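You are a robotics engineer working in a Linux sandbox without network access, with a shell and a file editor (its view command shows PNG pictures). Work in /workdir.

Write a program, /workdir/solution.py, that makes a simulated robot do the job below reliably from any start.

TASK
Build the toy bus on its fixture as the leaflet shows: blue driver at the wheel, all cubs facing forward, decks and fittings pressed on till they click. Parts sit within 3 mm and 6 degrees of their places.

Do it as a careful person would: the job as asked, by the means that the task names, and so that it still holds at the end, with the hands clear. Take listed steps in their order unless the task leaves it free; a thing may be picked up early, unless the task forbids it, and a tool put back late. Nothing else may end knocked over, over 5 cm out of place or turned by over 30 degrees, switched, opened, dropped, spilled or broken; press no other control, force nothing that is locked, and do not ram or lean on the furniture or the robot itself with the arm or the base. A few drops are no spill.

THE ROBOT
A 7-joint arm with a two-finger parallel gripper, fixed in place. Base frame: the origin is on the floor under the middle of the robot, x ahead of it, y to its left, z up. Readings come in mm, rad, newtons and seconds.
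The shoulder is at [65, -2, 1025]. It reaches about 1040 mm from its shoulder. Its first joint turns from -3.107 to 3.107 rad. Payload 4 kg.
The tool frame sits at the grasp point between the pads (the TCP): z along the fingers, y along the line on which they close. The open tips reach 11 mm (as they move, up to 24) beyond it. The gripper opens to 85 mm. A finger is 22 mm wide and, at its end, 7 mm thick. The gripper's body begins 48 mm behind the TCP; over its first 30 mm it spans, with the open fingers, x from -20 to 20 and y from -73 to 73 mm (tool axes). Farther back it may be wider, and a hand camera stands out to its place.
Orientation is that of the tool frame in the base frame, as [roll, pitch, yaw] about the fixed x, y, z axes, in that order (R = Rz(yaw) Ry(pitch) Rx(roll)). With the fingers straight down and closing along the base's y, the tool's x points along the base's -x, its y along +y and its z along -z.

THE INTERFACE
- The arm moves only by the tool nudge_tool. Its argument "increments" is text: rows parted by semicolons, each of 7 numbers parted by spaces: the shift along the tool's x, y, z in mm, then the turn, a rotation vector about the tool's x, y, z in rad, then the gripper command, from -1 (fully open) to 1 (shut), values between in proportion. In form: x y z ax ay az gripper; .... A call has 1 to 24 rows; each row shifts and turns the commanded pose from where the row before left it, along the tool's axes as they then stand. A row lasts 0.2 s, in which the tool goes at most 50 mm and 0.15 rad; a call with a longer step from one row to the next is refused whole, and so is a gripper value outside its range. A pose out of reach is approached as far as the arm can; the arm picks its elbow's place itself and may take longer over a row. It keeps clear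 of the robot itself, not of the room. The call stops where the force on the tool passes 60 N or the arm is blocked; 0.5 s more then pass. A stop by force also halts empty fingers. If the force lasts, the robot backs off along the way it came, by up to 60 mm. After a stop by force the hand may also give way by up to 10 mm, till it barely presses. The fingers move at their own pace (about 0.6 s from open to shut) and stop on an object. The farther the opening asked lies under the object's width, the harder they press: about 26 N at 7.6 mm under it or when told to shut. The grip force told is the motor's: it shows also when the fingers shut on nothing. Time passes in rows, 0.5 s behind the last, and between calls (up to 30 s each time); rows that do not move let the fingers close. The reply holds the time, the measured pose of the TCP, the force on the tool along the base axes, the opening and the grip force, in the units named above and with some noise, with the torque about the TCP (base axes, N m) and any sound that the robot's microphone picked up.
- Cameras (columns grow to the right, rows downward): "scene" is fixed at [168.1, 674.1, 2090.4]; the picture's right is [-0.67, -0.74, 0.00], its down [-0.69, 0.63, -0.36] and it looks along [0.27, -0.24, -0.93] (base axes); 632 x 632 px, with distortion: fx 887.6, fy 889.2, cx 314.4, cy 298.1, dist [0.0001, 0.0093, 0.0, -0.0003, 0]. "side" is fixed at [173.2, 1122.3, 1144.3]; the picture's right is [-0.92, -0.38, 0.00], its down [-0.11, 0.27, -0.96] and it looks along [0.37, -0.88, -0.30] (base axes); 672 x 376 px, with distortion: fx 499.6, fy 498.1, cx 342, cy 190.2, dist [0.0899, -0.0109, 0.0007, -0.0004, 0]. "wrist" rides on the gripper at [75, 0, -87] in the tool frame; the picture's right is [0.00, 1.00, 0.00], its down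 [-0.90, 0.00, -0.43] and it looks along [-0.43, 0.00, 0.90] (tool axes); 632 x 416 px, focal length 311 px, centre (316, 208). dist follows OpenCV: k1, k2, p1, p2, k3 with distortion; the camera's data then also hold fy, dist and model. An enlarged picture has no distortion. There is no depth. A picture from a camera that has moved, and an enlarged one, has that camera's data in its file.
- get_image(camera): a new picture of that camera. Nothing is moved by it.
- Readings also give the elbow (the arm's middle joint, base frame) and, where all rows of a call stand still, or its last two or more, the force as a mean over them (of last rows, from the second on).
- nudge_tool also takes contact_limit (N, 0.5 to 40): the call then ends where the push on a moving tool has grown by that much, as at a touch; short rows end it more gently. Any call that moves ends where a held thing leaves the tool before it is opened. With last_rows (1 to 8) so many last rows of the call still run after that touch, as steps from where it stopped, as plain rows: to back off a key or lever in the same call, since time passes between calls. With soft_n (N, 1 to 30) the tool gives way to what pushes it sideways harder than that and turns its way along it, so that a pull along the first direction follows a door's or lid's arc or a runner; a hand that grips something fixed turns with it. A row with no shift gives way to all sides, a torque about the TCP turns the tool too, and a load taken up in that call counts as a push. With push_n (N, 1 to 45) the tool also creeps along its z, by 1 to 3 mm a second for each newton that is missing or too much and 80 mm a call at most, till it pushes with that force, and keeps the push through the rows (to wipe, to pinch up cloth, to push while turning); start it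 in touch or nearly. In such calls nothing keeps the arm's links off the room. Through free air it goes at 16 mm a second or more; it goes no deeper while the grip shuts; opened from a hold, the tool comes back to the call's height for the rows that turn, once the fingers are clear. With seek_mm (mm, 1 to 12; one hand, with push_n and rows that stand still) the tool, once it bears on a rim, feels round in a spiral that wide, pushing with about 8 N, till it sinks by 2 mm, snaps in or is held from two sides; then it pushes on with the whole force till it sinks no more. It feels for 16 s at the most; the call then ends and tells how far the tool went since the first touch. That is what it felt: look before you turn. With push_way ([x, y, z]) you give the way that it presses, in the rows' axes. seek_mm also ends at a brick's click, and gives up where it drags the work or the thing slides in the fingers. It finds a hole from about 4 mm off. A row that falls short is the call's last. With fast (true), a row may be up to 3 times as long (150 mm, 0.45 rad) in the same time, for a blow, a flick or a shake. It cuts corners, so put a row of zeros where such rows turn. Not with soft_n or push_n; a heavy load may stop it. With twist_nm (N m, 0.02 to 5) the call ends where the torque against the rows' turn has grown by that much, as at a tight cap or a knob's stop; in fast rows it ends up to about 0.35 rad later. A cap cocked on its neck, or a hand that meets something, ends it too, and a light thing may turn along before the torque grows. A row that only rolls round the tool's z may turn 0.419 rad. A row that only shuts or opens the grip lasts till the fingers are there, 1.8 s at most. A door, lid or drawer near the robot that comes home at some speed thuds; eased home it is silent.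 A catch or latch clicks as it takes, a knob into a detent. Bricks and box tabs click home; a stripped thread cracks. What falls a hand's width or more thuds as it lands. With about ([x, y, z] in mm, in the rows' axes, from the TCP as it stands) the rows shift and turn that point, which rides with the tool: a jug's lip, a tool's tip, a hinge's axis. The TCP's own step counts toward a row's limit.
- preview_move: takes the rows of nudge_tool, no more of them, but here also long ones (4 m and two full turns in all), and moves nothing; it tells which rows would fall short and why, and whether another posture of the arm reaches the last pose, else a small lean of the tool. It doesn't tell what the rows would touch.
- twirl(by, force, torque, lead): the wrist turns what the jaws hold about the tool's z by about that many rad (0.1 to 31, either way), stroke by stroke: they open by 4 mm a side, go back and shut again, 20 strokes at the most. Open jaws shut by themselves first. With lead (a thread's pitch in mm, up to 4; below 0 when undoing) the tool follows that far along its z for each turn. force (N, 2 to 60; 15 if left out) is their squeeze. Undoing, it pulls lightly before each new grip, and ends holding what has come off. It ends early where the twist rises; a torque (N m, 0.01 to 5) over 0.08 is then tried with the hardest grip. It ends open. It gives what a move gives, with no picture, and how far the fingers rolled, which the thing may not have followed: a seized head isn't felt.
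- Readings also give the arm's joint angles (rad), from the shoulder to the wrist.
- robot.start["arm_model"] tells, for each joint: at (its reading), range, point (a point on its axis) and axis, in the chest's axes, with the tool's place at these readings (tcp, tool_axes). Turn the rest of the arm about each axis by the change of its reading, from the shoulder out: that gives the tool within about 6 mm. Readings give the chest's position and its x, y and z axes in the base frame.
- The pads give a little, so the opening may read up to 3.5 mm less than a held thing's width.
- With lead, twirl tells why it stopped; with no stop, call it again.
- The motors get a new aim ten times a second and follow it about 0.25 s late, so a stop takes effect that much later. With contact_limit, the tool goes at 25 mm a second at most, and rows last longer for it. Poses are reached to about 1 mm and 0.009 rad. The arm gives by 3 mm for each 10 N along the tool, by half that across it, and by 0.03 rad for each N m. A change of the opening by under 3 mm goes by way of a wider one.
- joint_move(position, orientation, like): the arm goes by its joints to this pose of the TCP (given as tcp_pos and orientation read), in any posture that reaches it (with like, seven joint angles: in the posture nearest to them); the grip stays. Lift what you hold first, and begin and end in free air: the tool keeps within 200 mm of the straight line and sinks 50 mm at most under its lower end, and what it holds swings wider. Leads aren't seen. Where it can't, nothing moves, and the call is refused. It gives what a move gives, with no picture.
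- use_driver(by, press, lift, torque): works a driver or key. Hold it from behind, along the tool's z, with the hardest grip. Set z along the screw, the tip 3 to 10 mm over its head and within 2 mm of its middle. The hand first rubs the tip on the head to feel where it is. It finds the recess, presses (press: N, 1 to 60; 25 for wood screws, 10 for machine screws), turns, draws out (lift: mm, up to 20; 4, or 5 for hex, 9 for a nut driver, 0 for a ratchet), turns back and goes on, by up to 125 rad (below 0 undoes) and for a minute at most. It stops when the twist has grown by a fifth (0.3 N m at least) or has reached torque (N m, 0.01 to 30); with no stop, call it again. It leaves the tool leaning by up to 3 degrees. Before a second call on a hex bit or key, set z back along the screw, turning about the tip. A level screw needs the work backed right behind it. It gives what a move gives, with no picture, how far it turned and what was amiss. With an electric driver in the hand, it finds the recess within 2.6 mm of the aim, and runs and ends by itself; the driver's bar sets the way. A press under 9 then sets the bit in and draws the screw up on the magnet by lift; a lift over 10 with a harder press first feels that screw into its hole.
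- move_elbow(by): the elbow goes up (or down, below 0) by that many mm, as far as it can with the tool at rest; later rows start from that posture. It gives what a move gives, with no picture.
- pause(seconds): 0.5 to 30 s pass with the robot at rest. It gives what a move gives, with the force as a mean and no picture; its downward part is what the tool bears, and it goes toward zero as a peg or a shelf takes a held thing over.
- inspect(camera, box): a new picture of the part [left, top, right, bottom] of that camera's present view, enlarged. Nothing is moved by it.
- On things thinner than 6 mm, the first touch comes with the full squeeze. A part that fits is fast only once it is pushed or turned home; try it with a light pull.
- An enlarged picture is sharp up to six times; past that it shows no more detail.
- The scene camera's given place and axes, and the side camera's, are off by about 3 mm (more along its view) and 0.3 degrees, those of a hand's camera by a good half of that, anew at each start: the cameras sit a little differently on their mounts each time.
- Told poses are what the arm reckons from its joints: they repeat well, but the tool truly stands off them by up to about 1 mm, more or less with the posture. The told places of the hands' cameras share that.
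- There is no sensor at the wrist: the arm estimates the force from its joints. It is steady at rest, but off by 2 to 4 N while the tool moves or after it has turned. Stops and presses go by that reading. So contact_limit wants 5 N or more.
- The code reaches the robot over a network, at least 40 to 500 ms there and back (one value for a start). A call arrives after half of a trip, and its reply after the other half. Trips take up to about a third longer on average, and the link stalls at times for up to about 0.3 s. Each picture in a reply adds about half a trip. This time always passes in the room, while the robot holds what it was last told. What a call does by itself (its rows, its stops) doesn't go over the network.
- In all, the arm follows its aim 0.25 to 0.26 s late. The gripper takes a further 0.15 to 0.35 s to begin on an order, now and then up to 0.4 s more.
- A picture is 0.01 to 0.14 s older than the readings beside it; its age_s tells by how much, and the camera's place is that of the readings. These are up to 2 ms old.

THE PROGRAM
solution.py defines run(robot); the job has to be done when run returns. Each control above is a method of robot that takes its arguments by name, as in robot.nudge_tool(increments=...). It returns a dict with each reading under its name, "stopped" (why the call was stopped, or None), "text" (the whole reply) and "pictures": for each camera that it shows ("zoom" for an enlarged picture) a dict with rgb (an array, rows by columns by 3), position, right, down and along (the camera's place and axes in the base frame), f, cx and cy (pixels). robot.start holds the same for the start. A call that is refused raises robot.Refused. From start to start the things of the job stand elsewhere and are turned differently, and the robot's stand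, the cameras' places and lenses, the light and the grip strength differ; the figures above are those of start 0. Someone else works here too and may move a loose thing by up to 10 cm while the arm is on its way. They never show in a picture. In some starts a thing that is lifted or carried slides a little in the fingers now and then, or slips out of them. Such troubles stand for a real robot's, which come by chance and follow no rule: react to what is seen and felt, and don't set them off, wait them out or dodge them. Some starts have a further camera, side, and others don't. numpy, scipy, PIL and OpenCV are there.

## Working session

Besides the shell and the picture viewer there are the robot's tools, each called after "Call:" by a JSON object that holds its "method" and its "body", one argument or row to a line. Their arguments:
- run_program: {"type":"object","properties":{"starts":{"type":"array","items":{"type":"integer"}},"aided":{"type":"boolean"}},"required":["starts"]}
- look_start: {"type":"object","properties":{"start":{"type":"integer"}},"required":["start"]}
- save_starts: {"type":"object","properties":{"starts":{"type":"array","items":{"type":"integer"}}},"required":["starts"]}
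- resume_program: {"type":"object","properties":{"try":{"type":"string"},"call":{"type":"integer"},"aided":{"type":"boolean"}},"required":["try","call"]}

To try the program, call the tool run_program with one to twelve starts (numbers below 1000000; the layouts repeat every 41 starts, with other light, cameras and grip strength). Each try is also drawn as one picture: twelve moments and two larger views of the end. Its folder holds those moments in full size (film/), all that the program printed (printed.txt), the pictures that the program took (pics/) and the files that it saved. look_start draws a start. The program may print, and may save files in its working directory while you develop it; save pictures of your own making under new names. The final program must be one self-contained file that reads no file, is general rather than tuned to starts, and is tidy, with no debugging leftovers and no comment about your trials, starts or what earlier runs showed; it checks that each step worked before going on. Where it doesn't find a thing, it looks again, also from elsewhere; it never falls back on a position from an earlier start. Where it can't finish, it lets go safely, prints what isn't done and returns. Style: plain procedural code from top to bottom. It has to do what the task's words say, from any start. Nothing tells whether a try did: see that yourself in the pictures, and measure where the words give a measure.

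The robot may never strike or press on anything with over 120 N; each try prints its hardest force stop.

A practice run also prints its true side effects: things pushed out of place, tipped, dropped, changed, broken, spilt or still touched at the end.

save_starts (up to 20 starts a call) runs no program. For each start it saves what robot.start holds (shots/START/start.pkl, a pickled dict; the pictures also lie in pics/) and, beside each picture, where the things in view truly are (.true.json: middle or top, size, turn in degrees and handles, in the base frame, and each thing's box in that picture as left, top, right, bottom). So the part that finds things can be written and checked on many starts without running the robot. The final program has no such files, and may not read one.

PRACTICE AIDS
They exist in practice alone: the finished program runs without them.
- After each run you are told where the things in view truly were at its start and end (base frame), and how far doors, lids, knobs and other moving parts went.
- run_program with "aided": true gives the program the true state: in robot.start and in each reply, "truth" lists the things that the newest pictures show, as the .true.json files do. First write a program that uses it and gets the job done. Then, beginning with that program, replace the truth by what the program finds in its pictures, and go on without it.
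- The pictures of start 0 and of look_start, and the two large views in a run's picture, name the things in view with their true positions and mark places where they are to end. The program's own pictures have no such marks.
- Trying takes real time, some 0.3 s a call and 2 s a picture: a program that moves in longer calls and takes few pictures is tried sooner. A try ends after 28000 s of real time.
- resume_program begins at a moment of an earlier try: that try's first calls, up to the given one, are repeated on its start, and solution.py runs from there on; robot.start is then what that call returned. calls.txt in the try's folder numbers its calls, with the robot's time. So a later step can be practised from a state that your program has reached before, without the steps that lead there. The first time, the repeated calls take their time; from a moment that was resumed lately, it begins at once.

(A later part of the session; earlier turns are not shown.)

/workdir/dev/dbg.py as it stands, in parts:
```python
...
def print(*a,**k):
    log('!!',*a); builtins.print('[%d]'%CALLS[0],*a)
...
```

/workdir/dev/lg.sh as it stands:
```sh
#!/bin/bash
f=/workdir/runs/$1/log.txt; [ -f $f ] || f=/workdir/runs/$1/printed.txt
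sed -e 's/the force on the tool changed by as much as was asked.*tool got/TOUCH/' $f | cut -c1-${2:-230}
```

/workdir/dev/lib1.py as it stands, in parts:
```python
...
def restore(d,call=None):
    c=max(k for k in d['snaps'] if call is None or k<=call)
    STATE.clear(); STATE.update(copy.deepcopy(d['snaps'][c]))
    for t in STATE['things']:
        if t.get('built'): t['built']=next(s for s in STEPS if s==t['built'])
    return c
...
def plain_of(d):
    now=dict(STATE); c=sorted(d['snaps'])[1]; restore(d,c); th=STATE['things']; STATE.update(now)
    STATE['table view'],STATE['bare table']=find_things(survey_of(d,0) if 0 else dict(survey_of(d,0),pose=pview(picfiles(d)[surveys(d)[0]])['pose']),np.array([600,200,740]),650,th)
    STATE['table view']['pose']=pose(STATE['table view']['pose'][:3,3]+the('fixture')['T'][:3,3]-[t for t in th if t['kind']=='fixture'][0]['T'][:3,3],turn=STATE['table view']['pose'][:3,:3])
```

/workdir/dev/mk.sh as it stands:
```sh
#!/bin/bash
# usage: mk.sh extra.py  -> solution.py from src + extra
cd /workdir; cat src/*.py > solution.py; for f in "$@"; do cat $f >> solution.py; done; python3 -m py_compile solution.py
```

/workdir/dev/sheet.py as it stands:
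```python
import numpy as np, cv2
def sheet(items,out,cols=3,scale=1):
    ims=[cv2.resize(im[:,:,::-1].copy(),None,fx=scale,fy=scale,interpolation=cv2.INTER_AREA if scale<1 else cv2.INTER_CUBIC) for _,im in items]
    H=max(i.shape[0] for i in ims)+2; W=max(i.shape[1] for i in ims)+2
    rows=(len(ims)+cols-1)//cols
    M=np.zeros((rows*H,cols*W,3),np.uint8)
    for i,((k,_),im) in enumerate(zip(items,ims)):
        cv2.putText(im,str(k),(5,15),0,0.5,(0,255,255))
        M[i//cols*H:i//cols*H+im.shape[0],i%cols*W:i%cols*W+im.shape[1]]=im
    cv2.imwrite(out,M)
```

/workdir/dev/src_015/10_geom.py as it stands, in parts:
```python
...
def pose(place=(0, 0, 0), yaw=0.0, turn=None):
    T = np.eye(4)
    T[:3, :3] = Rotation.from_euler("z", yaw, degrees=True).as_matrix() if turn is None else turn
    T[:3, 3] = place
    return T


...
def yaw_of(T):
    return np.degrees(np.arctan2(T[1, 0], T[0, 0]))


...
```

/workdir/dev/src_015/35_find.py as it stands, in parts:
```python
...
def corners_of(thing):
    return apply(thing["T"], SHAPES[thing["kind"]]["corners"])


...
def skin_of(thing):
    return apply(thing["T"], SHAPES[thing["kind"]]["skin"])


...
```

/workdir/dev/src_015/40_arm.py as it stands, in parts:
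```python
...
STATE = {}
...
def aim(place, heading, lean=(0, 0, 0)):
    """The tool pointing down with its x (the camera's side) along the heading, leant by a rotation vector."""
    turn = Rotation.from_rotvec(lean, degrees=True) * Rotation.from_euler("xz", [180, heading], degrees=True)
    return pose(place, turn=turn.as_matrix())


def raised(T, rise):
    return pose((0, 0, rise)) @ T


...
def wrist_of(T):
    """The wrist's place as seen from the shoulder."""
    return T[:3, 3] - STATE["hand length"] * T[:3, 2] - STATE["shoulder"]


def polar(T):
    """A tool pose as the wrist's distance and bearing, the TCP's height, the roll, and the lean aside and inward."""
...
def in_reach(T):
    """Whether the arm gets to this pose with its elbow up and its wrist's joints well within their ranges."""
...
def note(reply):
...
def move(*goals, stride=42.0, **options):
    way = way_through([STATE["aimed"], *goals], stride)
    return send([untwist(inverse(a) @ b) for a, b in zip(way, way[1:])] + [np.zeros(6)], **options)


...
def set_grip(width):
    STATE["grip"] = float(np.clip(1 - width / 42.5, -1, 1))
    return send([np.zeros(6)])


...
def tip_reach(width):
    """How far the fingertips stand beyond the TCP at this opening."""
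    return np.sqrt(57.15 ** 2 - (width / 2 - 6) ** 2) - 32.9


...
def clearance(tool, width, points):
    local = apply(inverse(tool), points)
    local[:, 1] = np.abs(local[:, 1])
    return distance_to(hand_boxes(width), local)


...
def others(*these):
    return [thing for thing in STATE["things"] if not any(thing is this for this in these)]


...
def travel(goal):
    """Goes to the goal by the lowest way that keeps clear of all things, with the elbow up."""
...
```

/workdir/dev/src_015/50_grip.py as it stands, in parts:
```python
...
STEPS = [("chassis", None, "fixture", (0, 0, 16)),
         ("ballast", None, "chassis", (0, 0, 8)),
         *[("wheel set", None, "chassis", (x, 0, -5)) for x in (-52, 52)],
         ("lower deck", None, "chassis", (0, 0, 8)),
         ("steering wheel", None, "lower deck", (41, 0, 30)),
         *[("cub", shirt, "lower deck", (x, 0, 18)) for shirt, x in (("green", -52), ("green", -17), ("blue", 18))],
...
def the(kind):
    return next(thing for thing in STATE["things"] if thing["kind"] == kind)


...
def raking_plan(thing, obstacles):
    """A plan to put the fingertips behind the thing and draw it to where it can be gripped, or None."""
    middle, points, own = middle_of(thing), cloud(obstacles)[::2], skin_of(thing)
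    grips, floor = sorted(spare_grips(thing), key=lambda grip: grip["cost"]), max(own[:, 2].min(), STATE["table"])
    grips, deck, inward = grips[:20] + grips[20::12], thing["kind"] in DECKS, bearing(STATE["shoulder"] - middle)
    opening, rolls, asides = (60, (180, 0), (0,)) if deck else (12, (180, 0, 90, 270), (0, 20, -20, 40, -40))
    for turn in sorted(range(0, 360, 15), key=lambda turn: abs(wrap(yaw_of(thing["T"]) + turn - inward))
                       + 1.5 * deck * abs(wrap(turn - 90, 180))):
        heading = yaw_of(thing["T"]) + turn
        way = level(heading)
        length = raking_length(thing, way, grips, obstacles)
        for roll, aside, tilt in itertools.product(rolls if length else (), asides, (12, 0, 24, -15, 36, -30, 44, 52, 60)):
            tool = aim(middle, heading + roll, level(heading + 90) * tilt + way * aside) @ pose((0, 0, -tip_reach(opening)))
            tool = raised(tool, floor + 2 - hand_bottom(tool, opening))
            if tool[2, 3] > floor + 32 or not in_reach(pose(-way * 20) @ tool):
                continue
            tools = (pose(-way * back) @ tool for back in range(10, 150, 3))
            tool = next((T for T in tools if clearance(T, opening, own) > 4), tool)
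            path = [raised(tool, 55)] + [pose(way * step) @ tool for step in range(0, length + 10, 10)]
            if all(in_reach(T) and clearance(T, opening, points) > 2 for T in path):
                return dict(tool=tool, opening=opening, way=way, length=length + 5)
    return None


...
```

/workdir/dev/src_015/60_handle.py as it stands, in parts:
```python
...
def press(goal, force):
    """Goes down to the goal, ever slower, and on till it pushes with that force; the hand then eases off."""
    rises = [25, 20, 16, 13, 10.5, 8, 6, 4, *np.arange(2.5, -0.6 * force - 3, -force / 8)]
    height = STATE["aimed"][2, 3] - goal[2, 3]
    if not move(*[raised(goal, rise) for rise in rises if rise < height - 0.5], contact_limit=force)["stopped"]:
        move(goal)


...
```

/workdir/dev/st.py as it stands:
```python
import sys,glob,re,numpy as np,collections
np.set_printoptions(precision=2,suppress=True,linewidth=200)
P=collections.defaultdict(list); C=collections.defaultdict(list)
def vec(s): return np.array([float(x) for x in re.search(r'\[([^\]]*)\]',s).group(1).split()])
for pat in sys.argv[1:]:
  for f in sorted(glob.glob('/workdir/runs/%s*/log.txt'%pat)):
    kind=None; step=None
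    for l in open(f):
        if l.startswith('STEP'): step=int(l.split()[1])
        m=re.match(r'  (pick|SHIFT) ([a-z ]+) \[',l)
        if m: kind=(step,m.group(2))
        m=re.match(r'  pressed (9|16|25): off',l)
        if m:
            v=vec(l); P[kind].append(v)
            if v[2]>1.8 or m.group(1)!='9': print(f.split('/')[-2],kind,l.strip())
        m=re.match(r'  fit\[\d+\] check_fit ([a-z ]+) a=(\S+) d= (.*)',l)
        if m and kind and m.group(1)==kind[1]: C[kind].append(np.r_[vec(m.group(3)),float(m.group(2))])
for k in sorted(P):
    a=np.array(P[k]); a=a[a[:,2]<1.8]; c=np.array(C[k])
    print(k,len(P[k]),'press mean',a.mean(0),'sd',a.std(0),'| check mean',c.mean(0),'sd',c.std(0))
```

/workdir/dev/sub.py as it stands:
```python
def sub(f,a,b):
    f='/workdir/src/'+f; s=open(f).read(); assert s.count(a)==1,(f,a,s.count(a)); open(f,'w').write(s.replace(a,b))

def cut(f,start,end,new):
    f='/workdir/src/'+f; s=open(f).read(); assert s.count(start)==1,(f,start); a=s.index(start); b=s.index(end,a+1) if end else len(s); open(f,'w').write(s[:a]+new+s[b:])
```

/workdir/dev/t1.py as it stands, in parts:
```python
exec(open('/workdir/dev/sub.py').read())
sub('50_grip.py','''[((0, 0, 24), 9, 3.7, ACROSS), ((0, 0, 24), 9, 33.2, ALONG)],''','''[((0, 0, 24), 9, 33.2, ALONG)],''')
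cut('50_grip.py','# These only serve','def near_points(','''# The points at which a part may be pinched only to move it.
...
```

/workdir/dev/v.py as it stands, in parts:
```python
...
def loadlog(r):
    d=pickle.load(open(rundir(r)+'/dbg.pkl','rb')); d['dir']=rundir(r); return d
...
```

```bash
cd /workdir && cat > dev/e.py <<'EOF'
exec(open('/workdir/dev/sub.py').read())
sub('50_grip.py','''            tool = next((T for T in tools if clearance(T, opening, own) > 4), tool)
            path = [raised(tool, 55)] + [pose(way * step) @ tool for step in range(0, length + 10, 10)]
''','''            tool = next((T for T in tools if clearance(T, opening, own) > 4), None)
            if tool is None:
                continue
            path = [raised(tool, 55)] + [pose(way * step) @ tool for step in range(0, length + 10, 10)]
''')
EOF
python3 dev/e.py; cat > dev/t.py <<'EOF'
exec(open('/workdir/dev/lib1.py').read())
d=loadlog('015_start20'); restore(d,100); plain_of(d); tv=STATE['table view'],STATE['bare table']
restore(d,545); STATE['table view'],STATE['bare table']=tv
th=the('upper deck'); print(th['T'],yaw_of(th['T']),STATE['hand length'],STATE['arm lengths'],STATE['shoulder'])
t0=time.time(); p=raking_plan(th,others(th)); print(p,time.time()-t0)
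if p: print(polar(p['tool']),np.linalg.norm(wrist_of(p['tool'])))
print(the('leaflet')['T'],corners_of(the('leaflet')))
EOF
python3 dev/t.py
```

```text
[[  0.97   0.26  -0.   704.55]
 [ -0.26   0.97  -0.   605.25]
 [  0.     0.     1.   741.02]
 [  0.     0.     0.     1.  ]] -15.190418426246671 309.50016155084637 [420.77 314.42] [  65.3   -1.6 1024.8]
{'tool': array([[  0.31,   0.86,   0.4 , 732.23],
       [  0.53,  -0.5 ,   0.68, 652.83],
       [  0.79,   0.  ,  -0.62, 763.81],
       [  0.  ,   0.  ,   0.  ,   1.  ]]), 'opening': 60, 'way': array([-0.5 , -0.86,  0.  ]), 'length': 65} 0.4880204200744629
[702.18  39.18 763.81  20.63  18.32 -48.67] 705.7015303935319
[[  1.     0.05   0.   759.04]
 [ -0.05   1.     0.   310.77]
 [ -0.    -0.     1.   741.46]
 [  0.     0.     0.     1.  ]] [[ 748.72  101.03  741.46]
 [ 900.04   93.58 1003.87]
 [ 920.68  513.07 1003.87]
 [ 769.36  520.52  741.46]
 [ 746.99  101.11  742.46]
 [ 898.31   93.67 1004.87]
 [ 918.95  513.16 1004.87]
 [ 767.63  520.6   742.46]]
```

```bash
cd /workdir && ls pics shots | head -40; cat dev/k.py | head -30; ls runs/002_start0/pics runs/003_start0/pics | head -60; cat start0/pics/000_scene.true.json 2>/dev/null | head -80; ls start0 start0/pics
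```

```text
pics:

shots:
0
1
10
11
12
13
14
15
16
17
18
19
2
3
4
5
6
7
8
9
import numpy as np, cv2, pickle, sys, time
from scipy.ndimage import binary_fill_holes, distance_transform_edt, median_filter
from scipy.spatial import ConvexHull
from scipy.spatial.transform import Rotation
sys.path.insert(0,'/workdir/dev')
from sheet import sheet
np.set_printoptions(precision=2,suppress=True,linewidth=160)
for f in ['10_geom','30_fit']: exec(open(f'/workdir/src/{f}.py').read())
def mkview(p,E=np.eye(4)):
    R=np.stack([p['right'],p['down'],p['along']],1); U,_,Vt=np.linalg.svd(R)
    told=pose(p['position'],turn=U@Vt)
    return dict(rgb=p['rgb'],told=told,pose=told@E,f=p['f'],centre=np.array([p['cx'],p['cy']])-0.5,blockers=[])
def overlay(shape,T,v,others=(),img=None,n=900):
    im=(v['rgb'] if img is None else img).copy()
    pts,px,nr,_=trace(shape,T,v,others,n)
    if len(px)==0: return im
    off,w=match(v,px,nr,1.5)
    for (a,b),ww in zip(px,w):
        if 0<=round(b)<im.shape[0] and 0<=round(a)<im.shape[1]: cv2.circle(im,(int(a*16),int(b*16)),10,(0,255,0) if ww>0.4 else (255,255,0),-1,cv2.LINE_AA,4)
    return im
def bundle(objs,E,widths,fitE=True,prior=1.0):
    """objs: dicts with fn, P, free, T, views, slack"""
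    for width in widths:
        cols=6; rows=[]
        for o in objs:
            o['c0']=cols; cols+=6+len(o['free'])
        N=np.zeros((cols,cols)); b=np.zeros(cols)
        N[np.arange(6),np.arange(6)]=1/np.array([3,3,3,.3,.3,.3])**2 if fitE else 1e12
        for o in objs:
            so,ma=o['fn'](o['P']); sh=build(so,ma); o['shape']=sh
runs/002_start0/pics:
000_scene.json
000_scene.png
000_side.json
000_side.png
000_wrist.json
000_wrist.png
001_zoom.json
001_zoom.png
002_zoom.json
002_zoom.png
003_zoom.json
003_zoom.png
004_zoom.json
004_zoom.png
005_zoom.json
005_zoom.png
006_zoom.json
006_zoom.png
007_zoom.json
007_zoom.png
008_zoom.json
008_zoom.png
009_zoom.json
009_zoom.png
010_zoom.json
010_zoom.png
011_zoom.json
011_zoom.png

runs/003_start0/pics:
000_scene.json
000_scene.png
000_side.json
000_side.png
000_wrist.json
000_wrist.png
004_wrist.json
004_wrist.png
005_zoom.json
005_zoom.png
start0:
pics

start0/pics:
000_scene.json
000_scene.png
000_side.json
000_side.png
000_wrist.json
000_wrist.png
```

```bash
cd /workdir && python3 - <<'EOF'
import cv2,glob,numpy as np
fs=sorted(glob.glob('runs/002_start0/pics/0*_zoom.png'))
ims=[cv2.resize(cv2.imread(f),(420,330)) for f in fs[:16]]
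while len(ims)%4: ims.append(ims[0]*0)
cv2.imwrite('dev/m1.png',np.vstack([np.hstack(ims[i:i+4]) for i in range(0,len(ims),4)]))
print(fs)
EOF
cat runs/002_start0/calls.txt | head -30
```

```text
['runs/002_start0/pics/001_zoom.png', 'runs/002_start0/pics/002_zoom.png', 'runs/002_start0/pics/003_zoom.png', 'runs/002_start0/pics/004_zoom.png', 'runs/002_start0/pics/005_zoom.png', 'runs/002_start0/pics/006_zoom.png', 'runs/002_start0/pics/007_zoom.png', 'runs/002_start0/pics/008_zoom.png', 'runs/002_start0/pics/009_zoom.png', 'runs/002_start0/pics/010_zoom.png', 'runs/002_start0/pics/011_zoom.png']
1 0.1 s inspect
2 0.3 s inspect
3 0.6 s inspect
4 0.8 s inspect
5 1.1 s inspect
6 1.3 s inspect
7 1.6 s inspect
8 1.8 s inspect
9 2.0 s inspect
10 2.2 s inspect
11 2.5 s inspect
```

View /workdir/dev/m1.png

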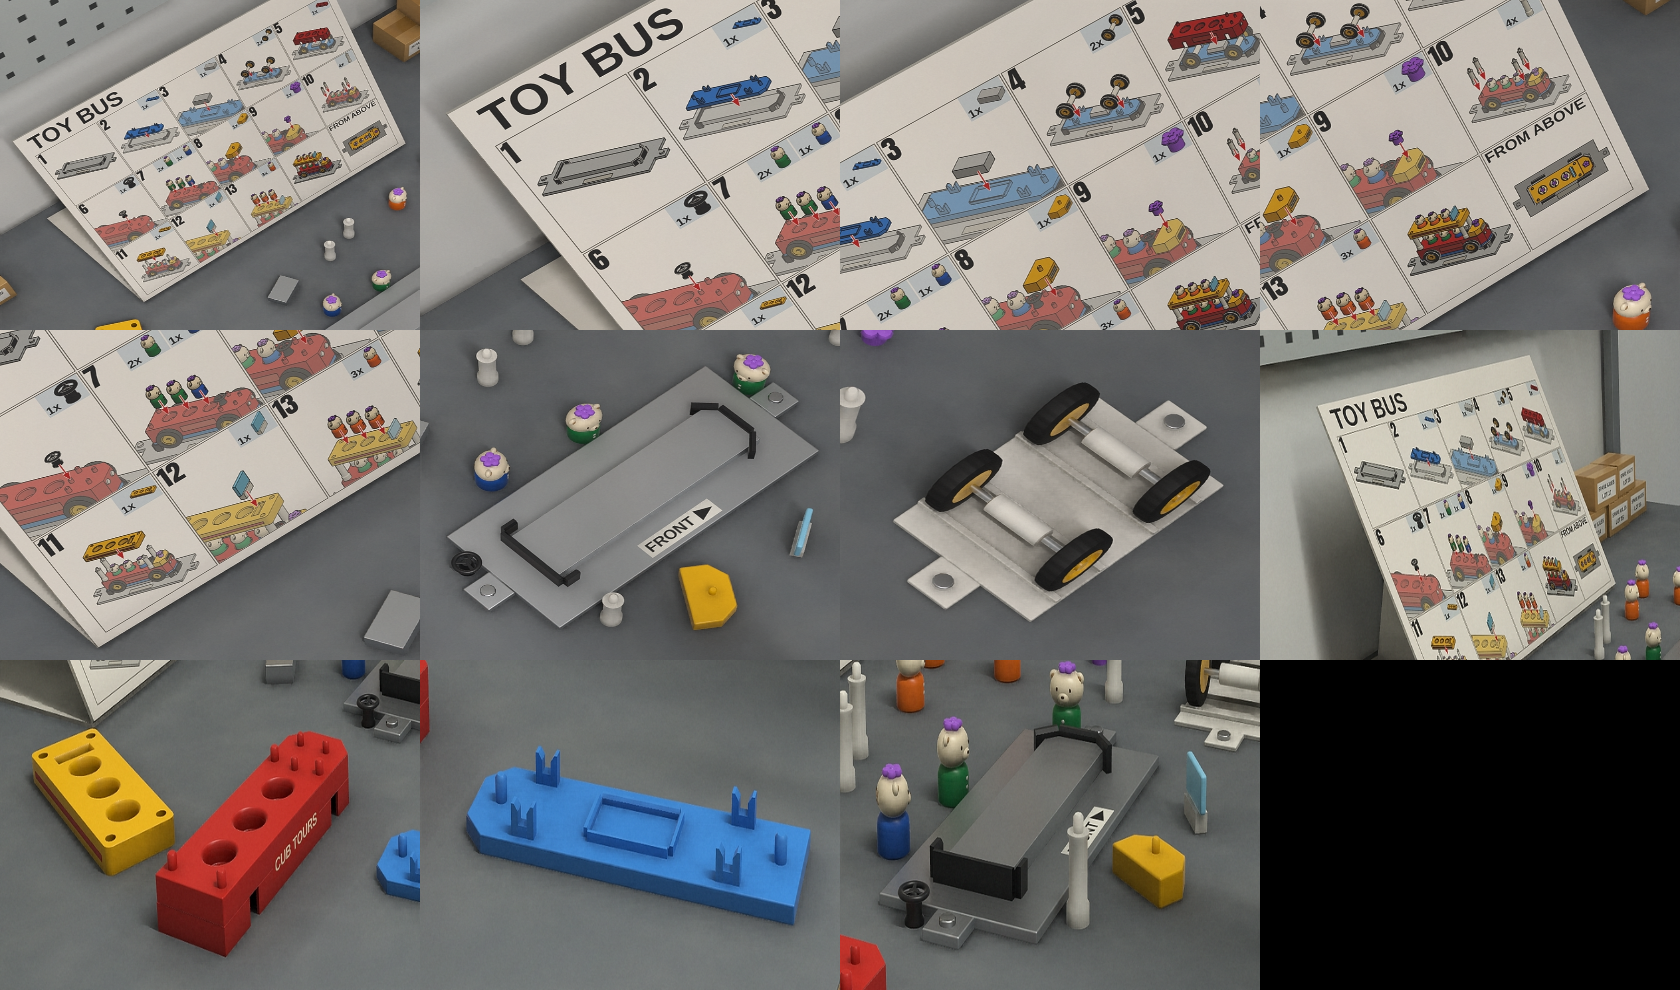

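```bash
cd /workdir && dev/lg.sh 015_start21 200 | grep -v move_elbow | awk '/STEP 2 /,/STEP 4 /' ; dev/lg.sh 015_start21 200 | grep -v move_elbow | awk '/STEP 16 /,/STEP 17 /'; grep -il windscreen runs/00[4-8]*/printed.txt | head; grep -A12 -i "STEP.*windscreen" runs/004_start0/printed.txt runs/006_start10/printed.txt runs/007_start0/printed.txt| cut -c1-260 | head -70; grep -n "force" runs/007_start0/solution.py | head -20
```

```text
STEP 2 ('wheel set', None, 'chassis', (-52, 0, -5)) call 89 t=170 cpu 22
  fit[95] look_over wheel set a=0.76 d= [ 1.83  1.17  0.01  0.   -0.    0.26]
  pick wheel set [465.35 -13.51 744.44] yaw 90.2 lean 0 tilt 0 w 75.8 85.0 room 4.6 to [550.46 242.4  752.53] lean 0 
  fit[102] reach_for wheel set a=0.76 d= [-0.14 -0.14  0.    0.   -0.   -0.1 ]
  fit[106] in_hand wheel set a=0.72 d= [ 0.28  0.01  1.19 -0.   -2.45  0.  ]
  held w=76.2 f=39.5
  fit[111] in_hand wheel set a=0.67 d= [ 0.08 -0.01 -0.12 -0.   -3.4   0.  ]
  SLID [ 0.41 -0.01 -0.12 -0.   -3.4   0.  ]
    [113]  stopped in row 17: TOUCH tcp [550.9 242.  776.6] w 76.2 
  pressed 9: off [ 0.42  0.16 -0.05] F [ 1.  -1.2  2.2]
  fit[121] check_fit wheel set a=0.72 d= [ 0.48  0.51 -0.37 -1.2   0.02 -0.12]
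STEP 3 ('wheel set', None, 'chassis', (52, 0, -5)) call 121 t=231 cpu 25
  fit[128] look_over wheel set a=0.76 d= [-0.26  0.2  -0.02 -0.   -0.   -0.19]
  pick wheel set [465.21 -75.51 744.41] yaw 90.0 lean 0 tilt 0 w 75.8 85.0 room 4.6 to [550.57 138.4  752.53] lean 0 
  fit[135] reach_for wheel set a=0.76 d= [-0.02 -0.34  0.    0.   -0.    0.06]
  fit[139] in_hand wheel set a=0.71 d= [ 0.04  0.01  1.13 -0.   -2.82 -0.  ]
  held w=76.2 f=39.6
  fit[144] in_hand wheel set a=0.73 d= [ 0.19 -0.01  0.06  0.   -2.55 -0.  ]
    [148]  stopped in row 17: TOUCH tcp [550.6 137.4 776.3] w 76.2 
  pressed 9: off [ 0.03 -0.15 -0.22] F [0.9 0.6 1. ]
  fit[156] check_fit wheel set a=0.73 d= [ 0.26  0.15 -0.    1.13 -0.11 -0.15]
STEP 4 ('lower deck', None, 'chassis', (0, 0, 8)) call 156 t=296 cpu 27
STEP 16 ('windscreen', None, 'upper deck', (47.3, 0, 7.8)) call 552 t=1081 cpu 92
  fit[558] look_over windscreen a=0.76 d= [ 1.24 -3.72  0.04  0.   -0.    0.09]
  pick windscreen [385.12 484.58 741.37] yaw 40.6 lean 0 tilt 0 w 33.2 45.2 room 6.0 to [550.98 159.77 845.33] lean 0 
  fit[567] reach_for windscreen a=0.76 d= [-0.35  0.27  0.   -0.    0.   -0.04]
  fit[571] in_hand windscreen a=0.80 d= [-0.76 -0.    0.84 -0.   -1.26  0.  ]
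  held w=34.0 f=39.6
  fit[574] in_hand windscreen a=0.78 d= [-0.05  0.    0.11 -0.    0.07  0.  ]
    [578]  stopped in row 19: TOUCH tcp [551.4 160.1 882.1] w 34.0 
  pressed 9: off [ 0.42  0.17 -1.26] F [-0.3  0.5 -0.1]
  fit[585] check_fit windscreen a=0.72 d= [ 0.67  0.31 -1.16  0.14 -0.1  -0.04]
STEP 17 ('cub', 'orange', 'upper deck', (-39, 0, 4)) call 585 t=1148 cpu 96
```

```bash
cd /workdir && python3 dev/st.py 015; grep -n -i "windscreen" -A8 runs/006_start10/printed.txt runs/005_start10/printed.txt | cut -c1-220 | head -60; grep -n "PRESS\|press(" runs/006_start10/solution.py runs/007_start0/solution.py runs/008_start10/solution.py | head -20
```

```text
015_start12 (0, 'chassis') pressed 9: off [-0.08 -0.79  2.21] F [-0.3  1.4  1.6]
015_start20 (10, 'flower') pressed 16: off [ 0.75  0.68 -1.19] F [-1.  -1.9  3.1]
015_start26 (10, 'flower') pressed 16: off [ 0.93 -0.21 -1.45] F [-2.4 -1.9 13.8]
(0, 'chassis') 12 press mean [0.24 0.25 0.29] sd [0.34 0.34 0.36] | check mean [ 0.26  0.06  0.25  0.06 -0.14  0.07  0.64] sd [0.34 0.22 0.33 0.15 0.17 0.13 0.04]
(1, 'ballast') 12 press mean [ 0.1   0.01 -0.15] sd [0.25 0.27 0.34] | check mean [ 0.23  0.15 -0.05  0.15  0.58  0.12  0.76] sd [0.24 0.51 0.43 0.49 1.15 0.29 0.04]
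(2, 'wheel set') 12 press mean [ 0.29  0.07 -0.08] sd [0.37 0.4  0.27] | check mean [ 0.25  0.05  0.2  -0.28 -0.03  0.12  0.71] sd [0.47 0.42 0.26 0.91 0.15 0.26 0.04]
(3, 'wheel set') 12 press mean [ 0.12 -0.03 -0.02] sd [0.27 0.25 0.17] | check mean [-0.05  0.04  0.2   0.09 -0.02  0.13  0.72] sd [0.35 0.29 0.27 0.76 0.11 0.31 0.02]
(4, 'lower deck') 12 press mean [-0.12 -0.08 -0.22] sd [0.29 0.55 0.63] | check mean [-0.04  0.16 -0.18 -0.13 -0.24 -0.06  0.59] sd [0.21 0.32 0.11 0.2  0.54 0.21 0.05]
(5, 'steering wheel') 12 press mean [-0.38 -0.13 -0.44] sd [0.42 0.49 0.43] | check mean [-0.27 -0.18  0.55 -0.21 -0.23  9.24  0.78] sd [ 0.39  0.43  0.43  0.26  0.22 32.82  0.03]
(6, 'cub') 12 press mean [ 0.17  0.03 -0.12] sd [0.3  0.29 0.18] | check mean [-0.18 -0.02  0.42  0.3  -0.07 -0.23  0.64] sd [0.5  0.52 0.27 0.13 0.15 0.73 0.04]
(7, 'cub') 12 press mean [ 0.02 -0.08 -0.1 ] sd [0.3  0.3  0.22] | check mean [-0.07  0.14  0.42  0.31 -0.11 -0.09  0.63] sd [0.26 0.41 0.39 0.09 0.12 0.97 0.04]
(8, 'cub') 12 press mean [ 0.09 -0.02  0.02] sd [0.35 0.29 0.27] | check mean [-0.15  0.25  0.35  0.55  0.04  0.01  0.63] sd [0.54 0.31 0.41 0.15 0.21 0.54 0.05]
(9, 'bonnet') 12 press mean [-0.08 -0.31 -0.05] sd [0.49 0.53 0.57] | check mean [-0.11 -0.12  0.12  0.94 -0.51  0.22  0.7 ] sd [0.33 0.32 0.4  0.92 0.67 0.18 0.05]
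(10, 'flower') 14 press mean [ 0.15 -0.22 -0.43] sd [0.47 0.49 0.49] | check mean [ 0.05 -0.28  0.12  0.23 -0.22 12.08  0.59] sd [ 0.3   0.33  0.4   0.46  0.48 26.58  0.02]
(11, 'pillar') 12 press mean [ 0.04 -0.13  0.3 ] sd [0.4  0.44 0.33] | check mean [-0.01  0.01  0.62  0.08  0.   -0.89  0.64] sd [0.44 0.25 0.4  0.09 0.09 2.18 0.06]
(12, 'pillar') 12 press mean [-0.03 -0.18  0.17] sd [0.45 0.43 0.29] | check mean [-0.02 -0.03  0.53  0.07 -0.04  0.24  0.65] sd [0.51 0.31 0.36 0.08 0.06 2.19 0.03]
(13, 'pillar') 12 press mean [-0.13 -0.11  0.19] sd [0.43 0.48 0.26] | check mean [-0.14 -0.09  0.56  0.1   0.05 -0.56  0.62] sd [0.36 0.29 0.4  0.14 0.12 3.18 0.07]
(14, 'pillar') 12 press mean [ 0.05 -0.18  0.25] sd [0.39 0.51 0.16] | check mean [-0.01  0.05  0.71  0.08 -0.12  1.44  0.62] sd [0.26 0.32 0.37 0.08 0.07 2.33 0.03]
(15, 'upper deck') 11 press mean [ 0.13 -0.09  0.34] sd [0.23 0.8  0.33] | check mean [ 0.03 -0.04  0.17  0.13  0.12  0.06  0.72] sd [0.26 0.53 0.27 0.14 0.25 0.25 0.05]
(16, 'windscreen') 11 press mean [ 0.29  0.05 -0.83] sd [0.26 0.17 0.35] | check mean [ 0.23  0.27 -0.27  0.01 -0.08  0.12  0.7 ] sd [0.33 0.33 0.35 0.14 0.11 0.19 0.03]
(17, 'cub') 12 press mean [ 0.21 -0.    0.16] sd [0.36 0.4  0.3 ] | check mean [ 0.06  0.21  0.63  0.44 -0.1   1.4   0.66] sd [0.37 0.28 0.23 0.16 0.14 5.29 0.03]
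(18, 'cub') 11 press mean [ 0.29 -0.06  0.09] sd [0.38 0.31 0.16] | check mean [ 0.23  0.27  0.57  0.28 -0.17 -0.36  0.64] sd [0.39 0.28 0.31 0.1  0.23 1.32 0.05]
(19, 'cub') 11 press mean [ 0.08 -0.24  0.14] sd [0.41 0.3  0.23] | check mean [ 0.04  0.14  0.5   0.21 -0.07 -0.24  0.64] sd [0.3  0.26 0.26 0.21 0.13 0.78 0.05]
```

```bash
cd /workdir && cat > dev/mkres.py <<'EOF'
# usage: python3 dev/mkres.py RUN CALL [body.py] -> dev/res.py (state of the snapshot embedded); prints the call to resume at
import base64,zlib
exec(open('/workdir/dev/lib1.py').read())
d=loadlog(sys.argv[1]); restore(d,100); plain_of(d); tv=STATE['table view'],STATE['bare table']
c=restore(d,int(sys.argv[2])); STATE['table view'],STATE['bare table']=tv
STATE['table view']={k:v for k,v in STATE['table view'].items() if k in ('pose','f','centre')}
STATE['wrist view']['rgb']=np.zeros((416,632,3),np.uint8); STATE['earlier view']=None
blob=base64.b64encode(zlib.compress(pickle.dumps(dict(STATE)))).decode()
open('/workdir/dev/res.py','w').write('''
import base64,zlib,pickle
def begin(robot):
    STATE.clear(); STATE.update(pickle.loads(zlib.decompress(base64.b64decode(%r)))); STATE['robot']=robot
    for t in STATE['things']:
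        if t.get('built'): t['built']=next(s for s in STEPS if s==t['built'])
    note(robot.pause(seconds=0.5)); STATE['aimed']=STATE['tool']
'''%blob+(open(sys.argv[3]).read() if len(sys.argv)>3 else ''))
print('resume at call',c)
EOF
cat > dev/x1.py <<'EOF'
def run(robot):
    begin(robot)
    for th in [t for t in STATE['things'] if t['kind'] in KINDS and t.get('built')]:
        for force in (20,35):
            opening=0 if th['kind']!='wheel set' else 10
            set_grip(opening)
            own=skin_of(th); top=own[np.linalg.norm(own[:,:2]-th['T'][:2,3],axis=1)<12,2].max()
            tool=aim([*th['T'][:2,3],top+tip_reach(opening)],yaw_of(th['T'])+(90 if th['kind']!='wheel set' else 0))
            if not in_reach(tool): tool=tool@pose(yaw=180)
            travel(raised(tool,12)); c=STATE['clicks']
            press(tool,force); print(th['kind'],force,'clicks',STATE['clicks']-c,STATE['tool'][2,3]-tool[2,3])
            move(raised(STATE['aimed'],30))
KINDS=('windscreen',)
EOF
python3 dev/mkres.py 015_start21 590 dev/x1.py && dev/mk.sh dev/res.py dev/dbg.py
```

```text
resume at call 585
```

Call:
{"method": "resume_program", "body": {
  "try": "015_start21",
  "call": 585
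}}

```text
start 21: the program ran to its end; ended at 1168 s after 11 calls; force stops 0; side effects: none; picture: runs/016_start21/film.png
truly, at the start (base frame, mm): bus chassis middle [436.0, 363.0, 750.0], turned -99.0 degrees; ballast weight middle [425.0, 232.0, 746.0], turned 106.0 degrees; wheel set middle [465.0, -14.0, 763.0], turned -90.0 degrees; wheel set middle [465.0, -76.0, 763.0], turned -90.0 degrees; windscreen middle [385.0, 484.0, 755.0], turned 40.0 degrees; blue driver cub middle [617.0, 255.0, 761.0], turned -47.0 degrees; green passenger cub middle [671.0, 252.0, 761.0], turned 23.0 degrees; green passenger cub middle [665.0, 86.0, 761.0], turned 53.0 degrees; orange passenger cub middle [570.0, -4.0, 761.0], turned 75.0 degrees; orange passenger cub middle [661.0, -39.0, 761.0], turned 114.0 degrees; orange passenger cub middle [662.0, 30.0, 761.0], turned -147.0 degrees; lower deck middle [537.0, 430.0, 759.0], turned -94.0 degrees; steering wheel middle [458.0, 168.0, 748.0], turned 92.0 degrees; deck pillar middle [523.0, 309.0, 765.0], turned -120.0 degrees; deck pillar middle [644.0, -124.0, 765.0], turned -7.0 degrees; deck pillar middle [529.0, 53.0, 765.0], turned -115.0 degrees
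truly, at the end (base frame, mm): bus chassis middle [551.0, 190.0, 766.0], turned -90.0 degrees; ballast weight middle [551.0, 190.0, 770.0], turned 90.0 degrees; wheel set middle [551.0, 242.0, 771.0], turned 90.0 degrees; wheel set middle [551.0, 138.0, 771.0], turned 90.0 degrees; windscreen middle [551.0, 159.0, 859.0], turned 90.0 degrees; blue driver cub middle [551.0, 172.0, 803.0], turned 1.0 degrees; green passenger cub middle [550.0, 241.0, 803.0], turned 0.0 degrees; green passenger cub middle [550.0, 207.0, 803.0], turned 0.0 degrees; orange passenger cub middle [570.0, -4.0, 761.0], turned 75.0 degrees; orange passenger cub middle [661.0, -39.0, 761.0], turned 114.0 degrees; orange passenger cub middle [662.0, 30.0, 761.0], turned -147.0 degrees; lower deck middle [551.0, 190.0, 783.0], turned -90.0 degrees; steering wheel middle [551.0, 149.0, 802.0], turned 150.0 degrees; deck pillar middle [531.0, 266.0, 819.0], turned 149.0 degrees; deck pillar middle [532.0, 146.0, 819.0], turned -30.0 degrees; deck pillar middle [569.0, 266.0, 819.0], turned -116.0 degrees
[6] windscreen 20 clicks 0 -2.2603120419144034
[10] windscreen 35 clicks 0 -1.6603120419143806
[11] END pics 0 t=1168 cpu 1
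```

```bash
cd /workdir && sed -i "s/KINDS=.*/KINDS=('wheel set','ballast')/" dev/x1.py && python3 dev/mkres.py 015_start21 157 dev/x1.py && dev/mk.sh dev/res.py dev/dbg.py
```

```text
resume at call 156
```

Call:
{"method": "resume_program", "body": {
  "try": "015_start21",
  "call": 156
}}

```text
start 21: the program ran to its end; ended at 356 s after 31 calls; force stops 0; side effects: none; picture: runs/017_start21/film.png
truly, at the start (base frame, mm): bus chassis middle [436.0, 363.0, 750.0], turned -99.0 degrees; ballast weight middle [425.0, 232.0, 746.0], turned 106.0 degrees; wheel set middle [465.0, -14.0, 763.0], turned -90.0 degrees; wheel set middle [465.0, -76.0, 763.0], turned -90.0 degrees; windscreen middle [385.0, 484.0, 755.0], turned 40.0 degrees; blue driver cub middle [617.0, 255.0, 761.0], turned -47.0 degrees; green passenger cub middle [671.0, 252.0, 761.0], turned 23.0 degrees; green passenger cub middle [665.0, 86.0, 761.0], turned 53.0 degrees; orange passenger cub middle [570.0, -4.0, 761.0], turned 75.0 degrees; orange passenger cub middle [661.0, -39.0, 761.0], turned 114.0 degrees; orange passenger cub middle [662.0, 30.0, 761.0], turned -147.0 degrees; lower deck middle [537.0, 430.0, 759.0], turned -94.0 degrees; steering wheel middle [458.0, 168.0, 748.0], turned 92.0 degrees; deck pillar middle [523.0, 309.0, 765.0], turned -120.0 degrees; deck pillar middle [644.0, -124.0, 765.0], turned -7.0 degrees; deck pillar middle [529.0, 53.0, 765.0], turned -115.0 degrees
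truly, at the end (base frame, mm): bus chassis middle [551.0, 190.0, 766.0], turned -90.0 degrees; ballast weight middle [551.0, 190.0, 770.0], turned 90.0 degrees; wheel set middle [551.0, 243.0, 771.0], turned 90.0 degrees; wheel set middle [552.0, 138.0, 771.0], turned 90.0 degrees; windscreen middle [385.0, 484.0, 755.0], turned 40.0 degrees; blue driver cub middle [617.0, 255.0, 761.0], turned -47.0 degrees; green passenger cub middle [671.0, 252.0, 761.0], turned 23.0 degrees; green passenger cub middle [665.0, 86.0, 761.0], turned 53.0 degrees; orange passenger cub middle [570.0, -4.0, 761.0], turned 75.0 degrees; orange passenger cub middle [661.0, -39.0, 761.0], turned 114.0 degrees; orange passenger cub middle [662.0, 30.0, 761.0], turned -147.0 degrees; lower deck middle [537.0, 430.0, 759.0], turned -94.0 degrees; steering wheel middle [458.0, 168.0, 748.0], turned 92.0 degrees; deck pillar middle [523.0, 309.0, 765.0], turned -120.0 degrees; deck pillar middle [644.0, -124.0, 765.0], turned -7.0 degrees; deck pillar middle [529.0, 53.0, 765.0], turned -115.0 degrees
[6] wheel set 20 clicks 0 -2.167395805197202
[11] wheel set 35 clicks 0 -2.0673958051971795
[16] wheel set 20 clicks 0 -1.9673958051972704
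[20] wheel set 35 clicks 0 -2.167395805197202
[25] ballast 20 clicks 0 -1.6603120419144943
[30] ballast 35 clicks 0 -1.7603120419144034
[31] END pics 0 t=356 cpu 1
```

```bash
cd /workdir && python3 dev/mkres.py 015_start20 540 && dev/mk.sh dev/res.py dev/dbg.py
```

```text
resume at call 537
```

Call:
{"method": "resume_program", "body": {
  "try": "015_start20",
  "call": 537
}}

```text
start 20: the program ran to its end; ended at 1457 s after 209 calls; force stops 0; side effects: none; picture: runs/018_start20/film.png
truly, at the start (base frame, mm): bus chassis middle [453.0, 589.0, 750.0], turned -88.0 degrees; ballast weight middle [648.0, 325.0, 746.0], turned 42.0 degrees; wheel set middle [465.0, 136.0, 763.0], turned -90.0 degrees; wheel set middle [465.0, 74.0, 763.0], turned -90.0 degrees; windscreen middle [384.0, 506.0, 755.0], turned 25.0 degrees; blue driver cub middle [710.0, 310.0, 761.0], turned 64.0 degrees; green passenger cub middle [562.0, 189.0, 761.0], turned -174.0 degrees; green passenger cub middle [583.0, 118.0, 761.0], turned 10.0 degrees; orange passenger cub middle [690.0, 256.0, 761.0], turned -59.0 degrees; orange passenger cub middle [636.0, 187.0, 761.0], turned -137.0 degrees; orange passenger cub middle [628.0, 251.0, 761.0], turned -65.0 degrees; lower deck middle [533.0, 646.0, 759.0], turned -89.0 degrees; steering wheel middle [467.0, 432.0, 748.0], turned -106.0 degrees; deck pillar middle [531.0, 471.0, 765.0], turned 24.0 degrees; deck pillar middle [484.0, 370.0, 765.0], turned 49.0 degrees; deck pillar middle [533.0, -35.0, 765.0], turned -158.0 degrees
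truly, at the end (base frame, mm): bus chassis middle [551.0, 340.0, 766.0], turned -90.0 degrees; ballast weight middle [551.0, 340.0, 770.0], turned 91.0 degrees; wheel set middle [551.0, 392.0, 771.0], turned -90.0 degrees; wheel set middle [552.0, 288.0, 771.0], turned -90.0 degrees; windscreen middle [551.0, 309.0, 859.0], turned 90.0 degrees; blue driver cub middle [550.0, 322.0, 803.0], turned -1.0 degrees; green passenger cub middle [550.0, 392.0, 803.0], turned 0.0 degrees; green passenger cub middle [551.0, 357.0, 803.0], turned -1.0 degrees; orange passenger cub middle [551.0, 362.0, 861.0], turned 0.0 degrees; orange passenger cub middle [551.0, 329.0, 861.0], turned 0.0 degrees; orange passenger cub middle [551.0, 395.0, 861.0], turned 1.0 degrees; lower deck middle [551.0, 340.0, 783.0], turned -90.0 degrees; steering wheel middle [551.0, 299.0, 802.0], turned 150.0 degrees; deck pillar middle [569.0, 416.0, 819.0], turned -4.0 degrees; deck pillar middle [531.0, 416.0, 819.0], turned 140.0 degrees; deck pillar middle [570.0, 296.0, 819.0], turned -123.0 degrees
[209] The bus is built.
[209] END pics 51 t=1457 cpu 82
```

```bash
cd /workdir && dev/lg.sh 018_start20 220 | head -50; for r in 26 28 1 12 14; do echo == $r; dev/lg.sh 015_start$r 200 | grep -E "SHIFT|RAKE|SLID|!!|FREE|RECOVER|blocked|short" | cut -c1-180; done
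```

```text
    [1] pause  tcp [551.3 392.5 887.9] w 18.0 [ 0.5   0.94 -0.43  0.96  0.35  1.31  1.39]
STEP 15 ('upper deck', None, 'lower deck', (-16, 0, 72)) call 2 t=993 cpu 1
    [3] move_elbow out of reach, approached as far as the arm can: row 1 tcp [551.1 392.6 928. ] w 18.0 [ 0.54  0.89 -0.34  0.89  0.27  1.4   1.44]
  fit[8] look_over upper deck a=0.74 d= [-1.52  0.06 -0.21  0.   -0.   -0.04]
  RAKE upper deck [704.59 605.16 740.85] [-0.5  -0.86  0.  ] 65 [702.13  39.18 763.81  20.61  18.3  -48.67]
    [14] move_elbow out of reach, approached as far as the arm can: row 1 tcp [699.  596.6 818.1] w 60.3 [ 0.54  1.19 -0.25  1.01 -0.88  0.21  1.31]
  fit[19] look_over upper deck a=0.08 d= [-2.26  4.32  0.01  0.   -0.   10.47]
  fit[19] FREE look_over upper deck a=0.76 d= [  7.13  23.36   0.74   0.16  -0.31 -15.03]
     lean 0 bottom 0.2
  fit[19] look_over upper deck a=0.74 d= [  7.18  23.37   0.67  -0.     0.   -14.91]
  RAKE upper deck [682.5  578.27 741.53] [-0.87 -0.5   0.  ] 125 [702.56  46.02 765.21 -16.15 -12.24 -42.26]
    [21] move_elbow out of reach, approached as far as the arm can: row 1 tcp [642.2 523.4 835.1] w 60.3 [ 0.84  1.01  0.28  1.03 -0.4   0.64 -2.1 ]
    [29] move_elbow out of reach, approached as far as the arm can: row 1 tcp [562.5 501.4 844. ] w 60.3 [ 0.63  0.98 -0.35  1.03  0.37  0.92  0.59]
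  fit[32] look_over upper deck a=0.05 d= [-4.61  2.86  0.02 -0.   -0.    6.81]
  fit[32] FREE look_over upper deck a=0.75 d= [ 24.28  27.05  -0.03   0.31  -0.53 -29.93]
     lean 1 bottom -0.0
  fit[32] look_over upper deck a=0.73 d= [ 24.22  27.    -0.04   0.     0.   -29.88]
  RAKE upper deck [604.8  546.72 741.49] [-0.97 -0.26  0.  ] 45 [705.11  48.58 765.69 -33.58 -13.27 -19.99]
  fit[42] look_over upper deck a=0.16 d= [ 7.03  5.07 -0.02 -0.   -0.   -7.24]
  fit[42] FREE look_over upper deck a=0.78 d= [ 11.68   5.02  -0.06   0.33  -0.56 -14.63]
     lean 1 bottom -0.0
  fit[42] look_over upper deck a=0.78 d= [ 11.61   4.99  -0.05   0.     0.   -14.67]
  pick upper deck [579.57 541.84 741.44] yaw -74.7 lean 0 tilt 24 w 52.0 64.0 room 5.9 to [551.1  356.56 837.46] lean 0 
    [43] move_elbow out of reach, approached as far as the arm can: row 1 tcp [551.3 518.3 844.1] w 60.3 [ 0.78  0.96 -0.06  1.02  0.05  0.9   2.34]
    [48] move_elbow out of reach, approached as far as the arm can: row 1 tcp [ 296.  -329.9 1035.2] w 64.4 [-0.56  0.26  0.52  1.62 -0.14  1.3   0.14]
  fit[51] reach_for upper deck a=0.71 d= [ 0.04  0.13  0.    0.    0.   -0.  ]
  fit[55] in_hand upper deck a=0.85 d= [-0.38  0.03  0.45  0.    0.3  -0.  ]
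  held w=51.9 f=39.4
    [57] move_elbow out of reach, approached as far as the arm can: row 1 tcp [580.  535.9 785. ] w 51.9 [ 0.59  1.23 -0.18  0.68 -0.24  1.09  1.3 ]
  fit[59] in_hand upper deck a=0.79 d= [-0.11 -0.06  0.25  0.    0.02 -0.  ]
    [61]  heard: snap | stopped in row 16: TOUCH tcp [550.7 350.3 861.8] w 51.9 
  pressed 9: off [-0.43 -0.35 -0.02] F [-1.9 -1.   1. ]
  fit[68] check_fit upper deck a=0.72 d= [-0.04 -0.18  0.08  0.03  0.03  0.07]
STEP 16 ('windscreen', None, 'upper deck', (47.3, 0, 7.8)) call 68 t=1175 cpu 43
    [69] move_elbow out of reach, approached as far as the arm can: row 1 tcp [551.3 356.6 942.7] w 58.3 [ 0.65  0.79  0.05  1.   -0.03  1.35 -2.33]
  fit[74] look_over windscreen a=0.63 d= [-0.2   0.8  -0.04  0.   -0.    0.74]
  pick windscreen [384.59 506.03 741.23] yaw 25.7 lean 0 tilt 0 w 33.2 45.2 room 6.0 to [551.37 309.09 845.26] lean 0 
    [75] move_elbow out of reach, approached as far as the arm can: row 1 tcp [384.9 505.9 839.1] w 58.3 [ 0.88  0.89 -0.24  1.18  0.21  1.09  0.66]
    [80] move_elbow out of reach, approached as far as the arm can: row 1 tcp [ 293.2 -328.3 1035. ] w 45.2 [-0.54  0.26  0.55  1.63 -0.14  1.3   0.14]
  fit[83] reach_for windscreen a=0.74 d= [-0.06  0.17  0.   -0.    0.   -0.29]
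  fit[87] in_hand windscreen a=0.81 d= [ 0.15 -0.02 -0.99  0.   -1.52 -0.  ]
  held w=33.9 f=40.0
  fit[90] in_hand windscreen a=0.82 d= [ 0.46  0.01 -0.57  0.   -0.49 -0.  ]
    [94]  stopped in row 19: TOUCH tcp [551.1 309.  881.3] w 33.9 
  pressed 9: off [-0.27  0.17 -1.44] F [-0.4 -1.4 -0.4]
  fit[101] check_fit windscreen a=0.66 d= [ 0.06 -0.15 -0.55 -0.03 -0.12  0.  ]
STEP 17 ('cub', 'orange', 'upper deck', (-39, 0, 4)) call 101 t=1236 cpu 46
    [102] move_elbow out of reach, approached as far as the arm can: row 1 tcp [551.4 309.  942.1] w 39.7 [ 0.76  0.74  0.4   1.15 -0.27  1.31 -2.17]
  fit[107] look_over cub a=0.66 d= [-0.72 -0.82  0.19  0.   -0.   -0.62]
  pick cub [629.36 250.9  741.36] yaw -155.7 lean 0 tilt 0 w 25.2 37.2 room 3.6 to [550.79 395.39 841.46] lean 0 {'blue': 0.0, 'green': 0.0, 'orange': 1.6}
== 26
  SHIFT cub [487.17 272.6  740.56] yaw -70.8 lean 0 tilt 0 w 22.2 34.2 room 5.9 to [425.57 300.22 740.67] lean 0 {'blue': 0.0, 'green': 1.42, 'orange': 0.0}
  SLID [-0.35 -0.18  0.5  -0.07  0.34  2.85]
  SLID [ 1.22 -0.05  0.61 -0.   -2.86  0.  ]
  SLID [ 0.2   0.22 -0.6   0.61  0.39 -5.28]
  SHIFT windscreen [474.68 367.41 740.58] yaw 83.4 lean 0 tilt 0 w 3.7 15.7 room 5.8 to [439.35 359.6  740.67] lean 0 
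  SHIFT pillar [613.31 396.64 740.79] yaw 3.8 lean 0 tilt 0 w 11.8 23.8 room 5.9 to [446.45 422.21 740.67] lean 0 
  fit[549] FREE look_over pillar a=0.51 d= [-1.92 -0.39  0.93 -0.31  0.41  9.97]
  SHIFT upper deck [670.79 560.48 740.58] yaw 68.4 lean 0 tilt 24 w 52.2 64.2 room 6.0 to [411.2  513.05 740.67] lean 0 
!! The bus is built.
!! END pics 222 t=1523 cpu 187
== 28
!! Setback: the arm was stopped in row 2: the held thing left the tool; the commanded pose is now the measured one
RECOVER call 183 holding False 37.5
!! STOCK call 184 - 196 lacking {} gone [] new ['lower deck [484, 520, 779] 0.52 LEAN 180']
  fit[203] FREE look_over lower deck a=0.73 d= [  1.23   2.78   1.    11.   179.34  -0.01]
  SLID [-1.45 -0.01  3.01  0.    3.23 -0.  ]
!! The bus is built.
!! END pics 207 t=1328 cpu 144
== 1
!! Setback: the arm was stopped in row 18: the held thing left the tool; the commanded pose is now the measured one
RECOVER call 49 holding False 38.0
!! STOCK call 50 - 61 lacking {} gone [] new ['chassis [454, 274, 750] 0.73 LEAN 10']
  fit[67] FREE look_over chassis a=0.62 d= [ 0.65 -0.16  1.65  1.04 -1.69  0.3 ]
  SHIFT chassis [455.36 273.71 752.19] yaw -72.4 lean 12 tilt 11 w 52.0 64.0 room 6.0 to [338.4  472.21 740.76] lean 0 
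!! Setback: the arm was stopped in row 2: the held thing left the tool; the commanded pose is now the measured one
RECOVER call 404 holding False 33.6
!! STOCK call 405 - 416 lacking {} gone [] new ['bonnet [302, 254, 740] 0.61']
  SLID [ 2.14 -0.03  0.75 -0.   -5.76  0.  ]
  fit[670] FREE look_over windscreen a=0.66 d= [-0.34 -1.62  1.24 -0.06 -0.11  0.01]
  SHIFT windscreen [546.67 592.5  741.09] yaw 122.6 lean 0 tilt 16 w 3.7 15.7 room 5.1 to [448.19 488.41 740.76] lean 0 
  SLID [-2.27 -0.54 -0.33 -0.23  3.1  21.92]
  fit[748] FREE check_fit cub a=0.65 d= [-0.11  0.37  0.74  0.79  0.02 19.09]
!! Setback: the cub doesn't sit right
!! The bus is built.
!! END pics 244 t=1732 cpu 205
== 12
  fit[235] FREE look_over cub a=0.60 d= [-0.03 -1.2   1.52  0.35 -0.38  0.46]
  SHIFT upper deck [773.   621.77 741.74] yaw -167.7 lean 0 tilt 48 w 52.2 64.2 room 6.0 to [449.99 491.51 741.46] lean 0 
  fit[583] FREE look_over windscreen a=0.58 d= [-19.16   4.38  -9.83 -25.02 -91.71   3.85]
  SHIFT windscreen [651.94 560.98 748.13] yaw -53.6 lean 95 tilt 24 w 30.5 42.5 room 6.0 to [498.   467.91 749.13] lean 96 
  fit[606] FREE look_over windscreen a=0.57 d= [-0.21  0.06 -2.77  0.12  1.11  0.69]
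  SHIFT windscreen [497.77 468.14 746.09] yaw 21.8 lean 95 tilt 0 w 33.2 45.2 room 6.0 to [497.96 468.07 746.66] lean 96 
  fit[629] FREE look_over windscreen a=0.59 d= [ 0.73  0.21  0.12  0.45 -1.04  0.24]
  SHIFT windscreen [498.64 468.33 747.08] yaw 19.8 lean 97 tilt 40 w 33.2 45.2 room 6.0 to [483.41 463.47 741.46] lean 0 
  SLID [ 0.61 -0.05  1.34 -0.   -0.67 -0.  ]
  SLID [ 0.26 -0.19 -0.16 -0.99 -0.    2.95]
  SLID [ 0.22 -0.1  -1.32 -1.08  0.54  9.07]
!! The bus is built.
!! END pics 210 t=1478 cpu 163
== 14
  SHIFT ballast [769.26 278.69 740.3 ] yaw 65.5 lean 0 tilt 16 w 23.6 30.6 room 3.5 to [568.24 362.57 740.22] lean 0 
  SLID [ 0.42 -0.   -0.02  0.   -3.8  -0.  ]
  SLID [ 0.48 -0.   -0.04  0.   -3.68 -0.  ]
  SHIFT cub [732.81 207.16 740.12] yaw 47.4 lean 0 tilt 8 w 22.2 34.2 room 5.9 to [542.21 208.74 740.22] lean 0 {'blue': 1.55, 'green': 0.0, 'orange': 0.02}
  SHIFT upper deck [803.7  523.38 740.03] yaw 76.2 lean 0 tilt 56 w 52.2 64.2 room 6.0 to [541.38 396.94 740.22] lean 0 
!! The bus is built.
!! END pics 203 t=1543 cpu 148
```

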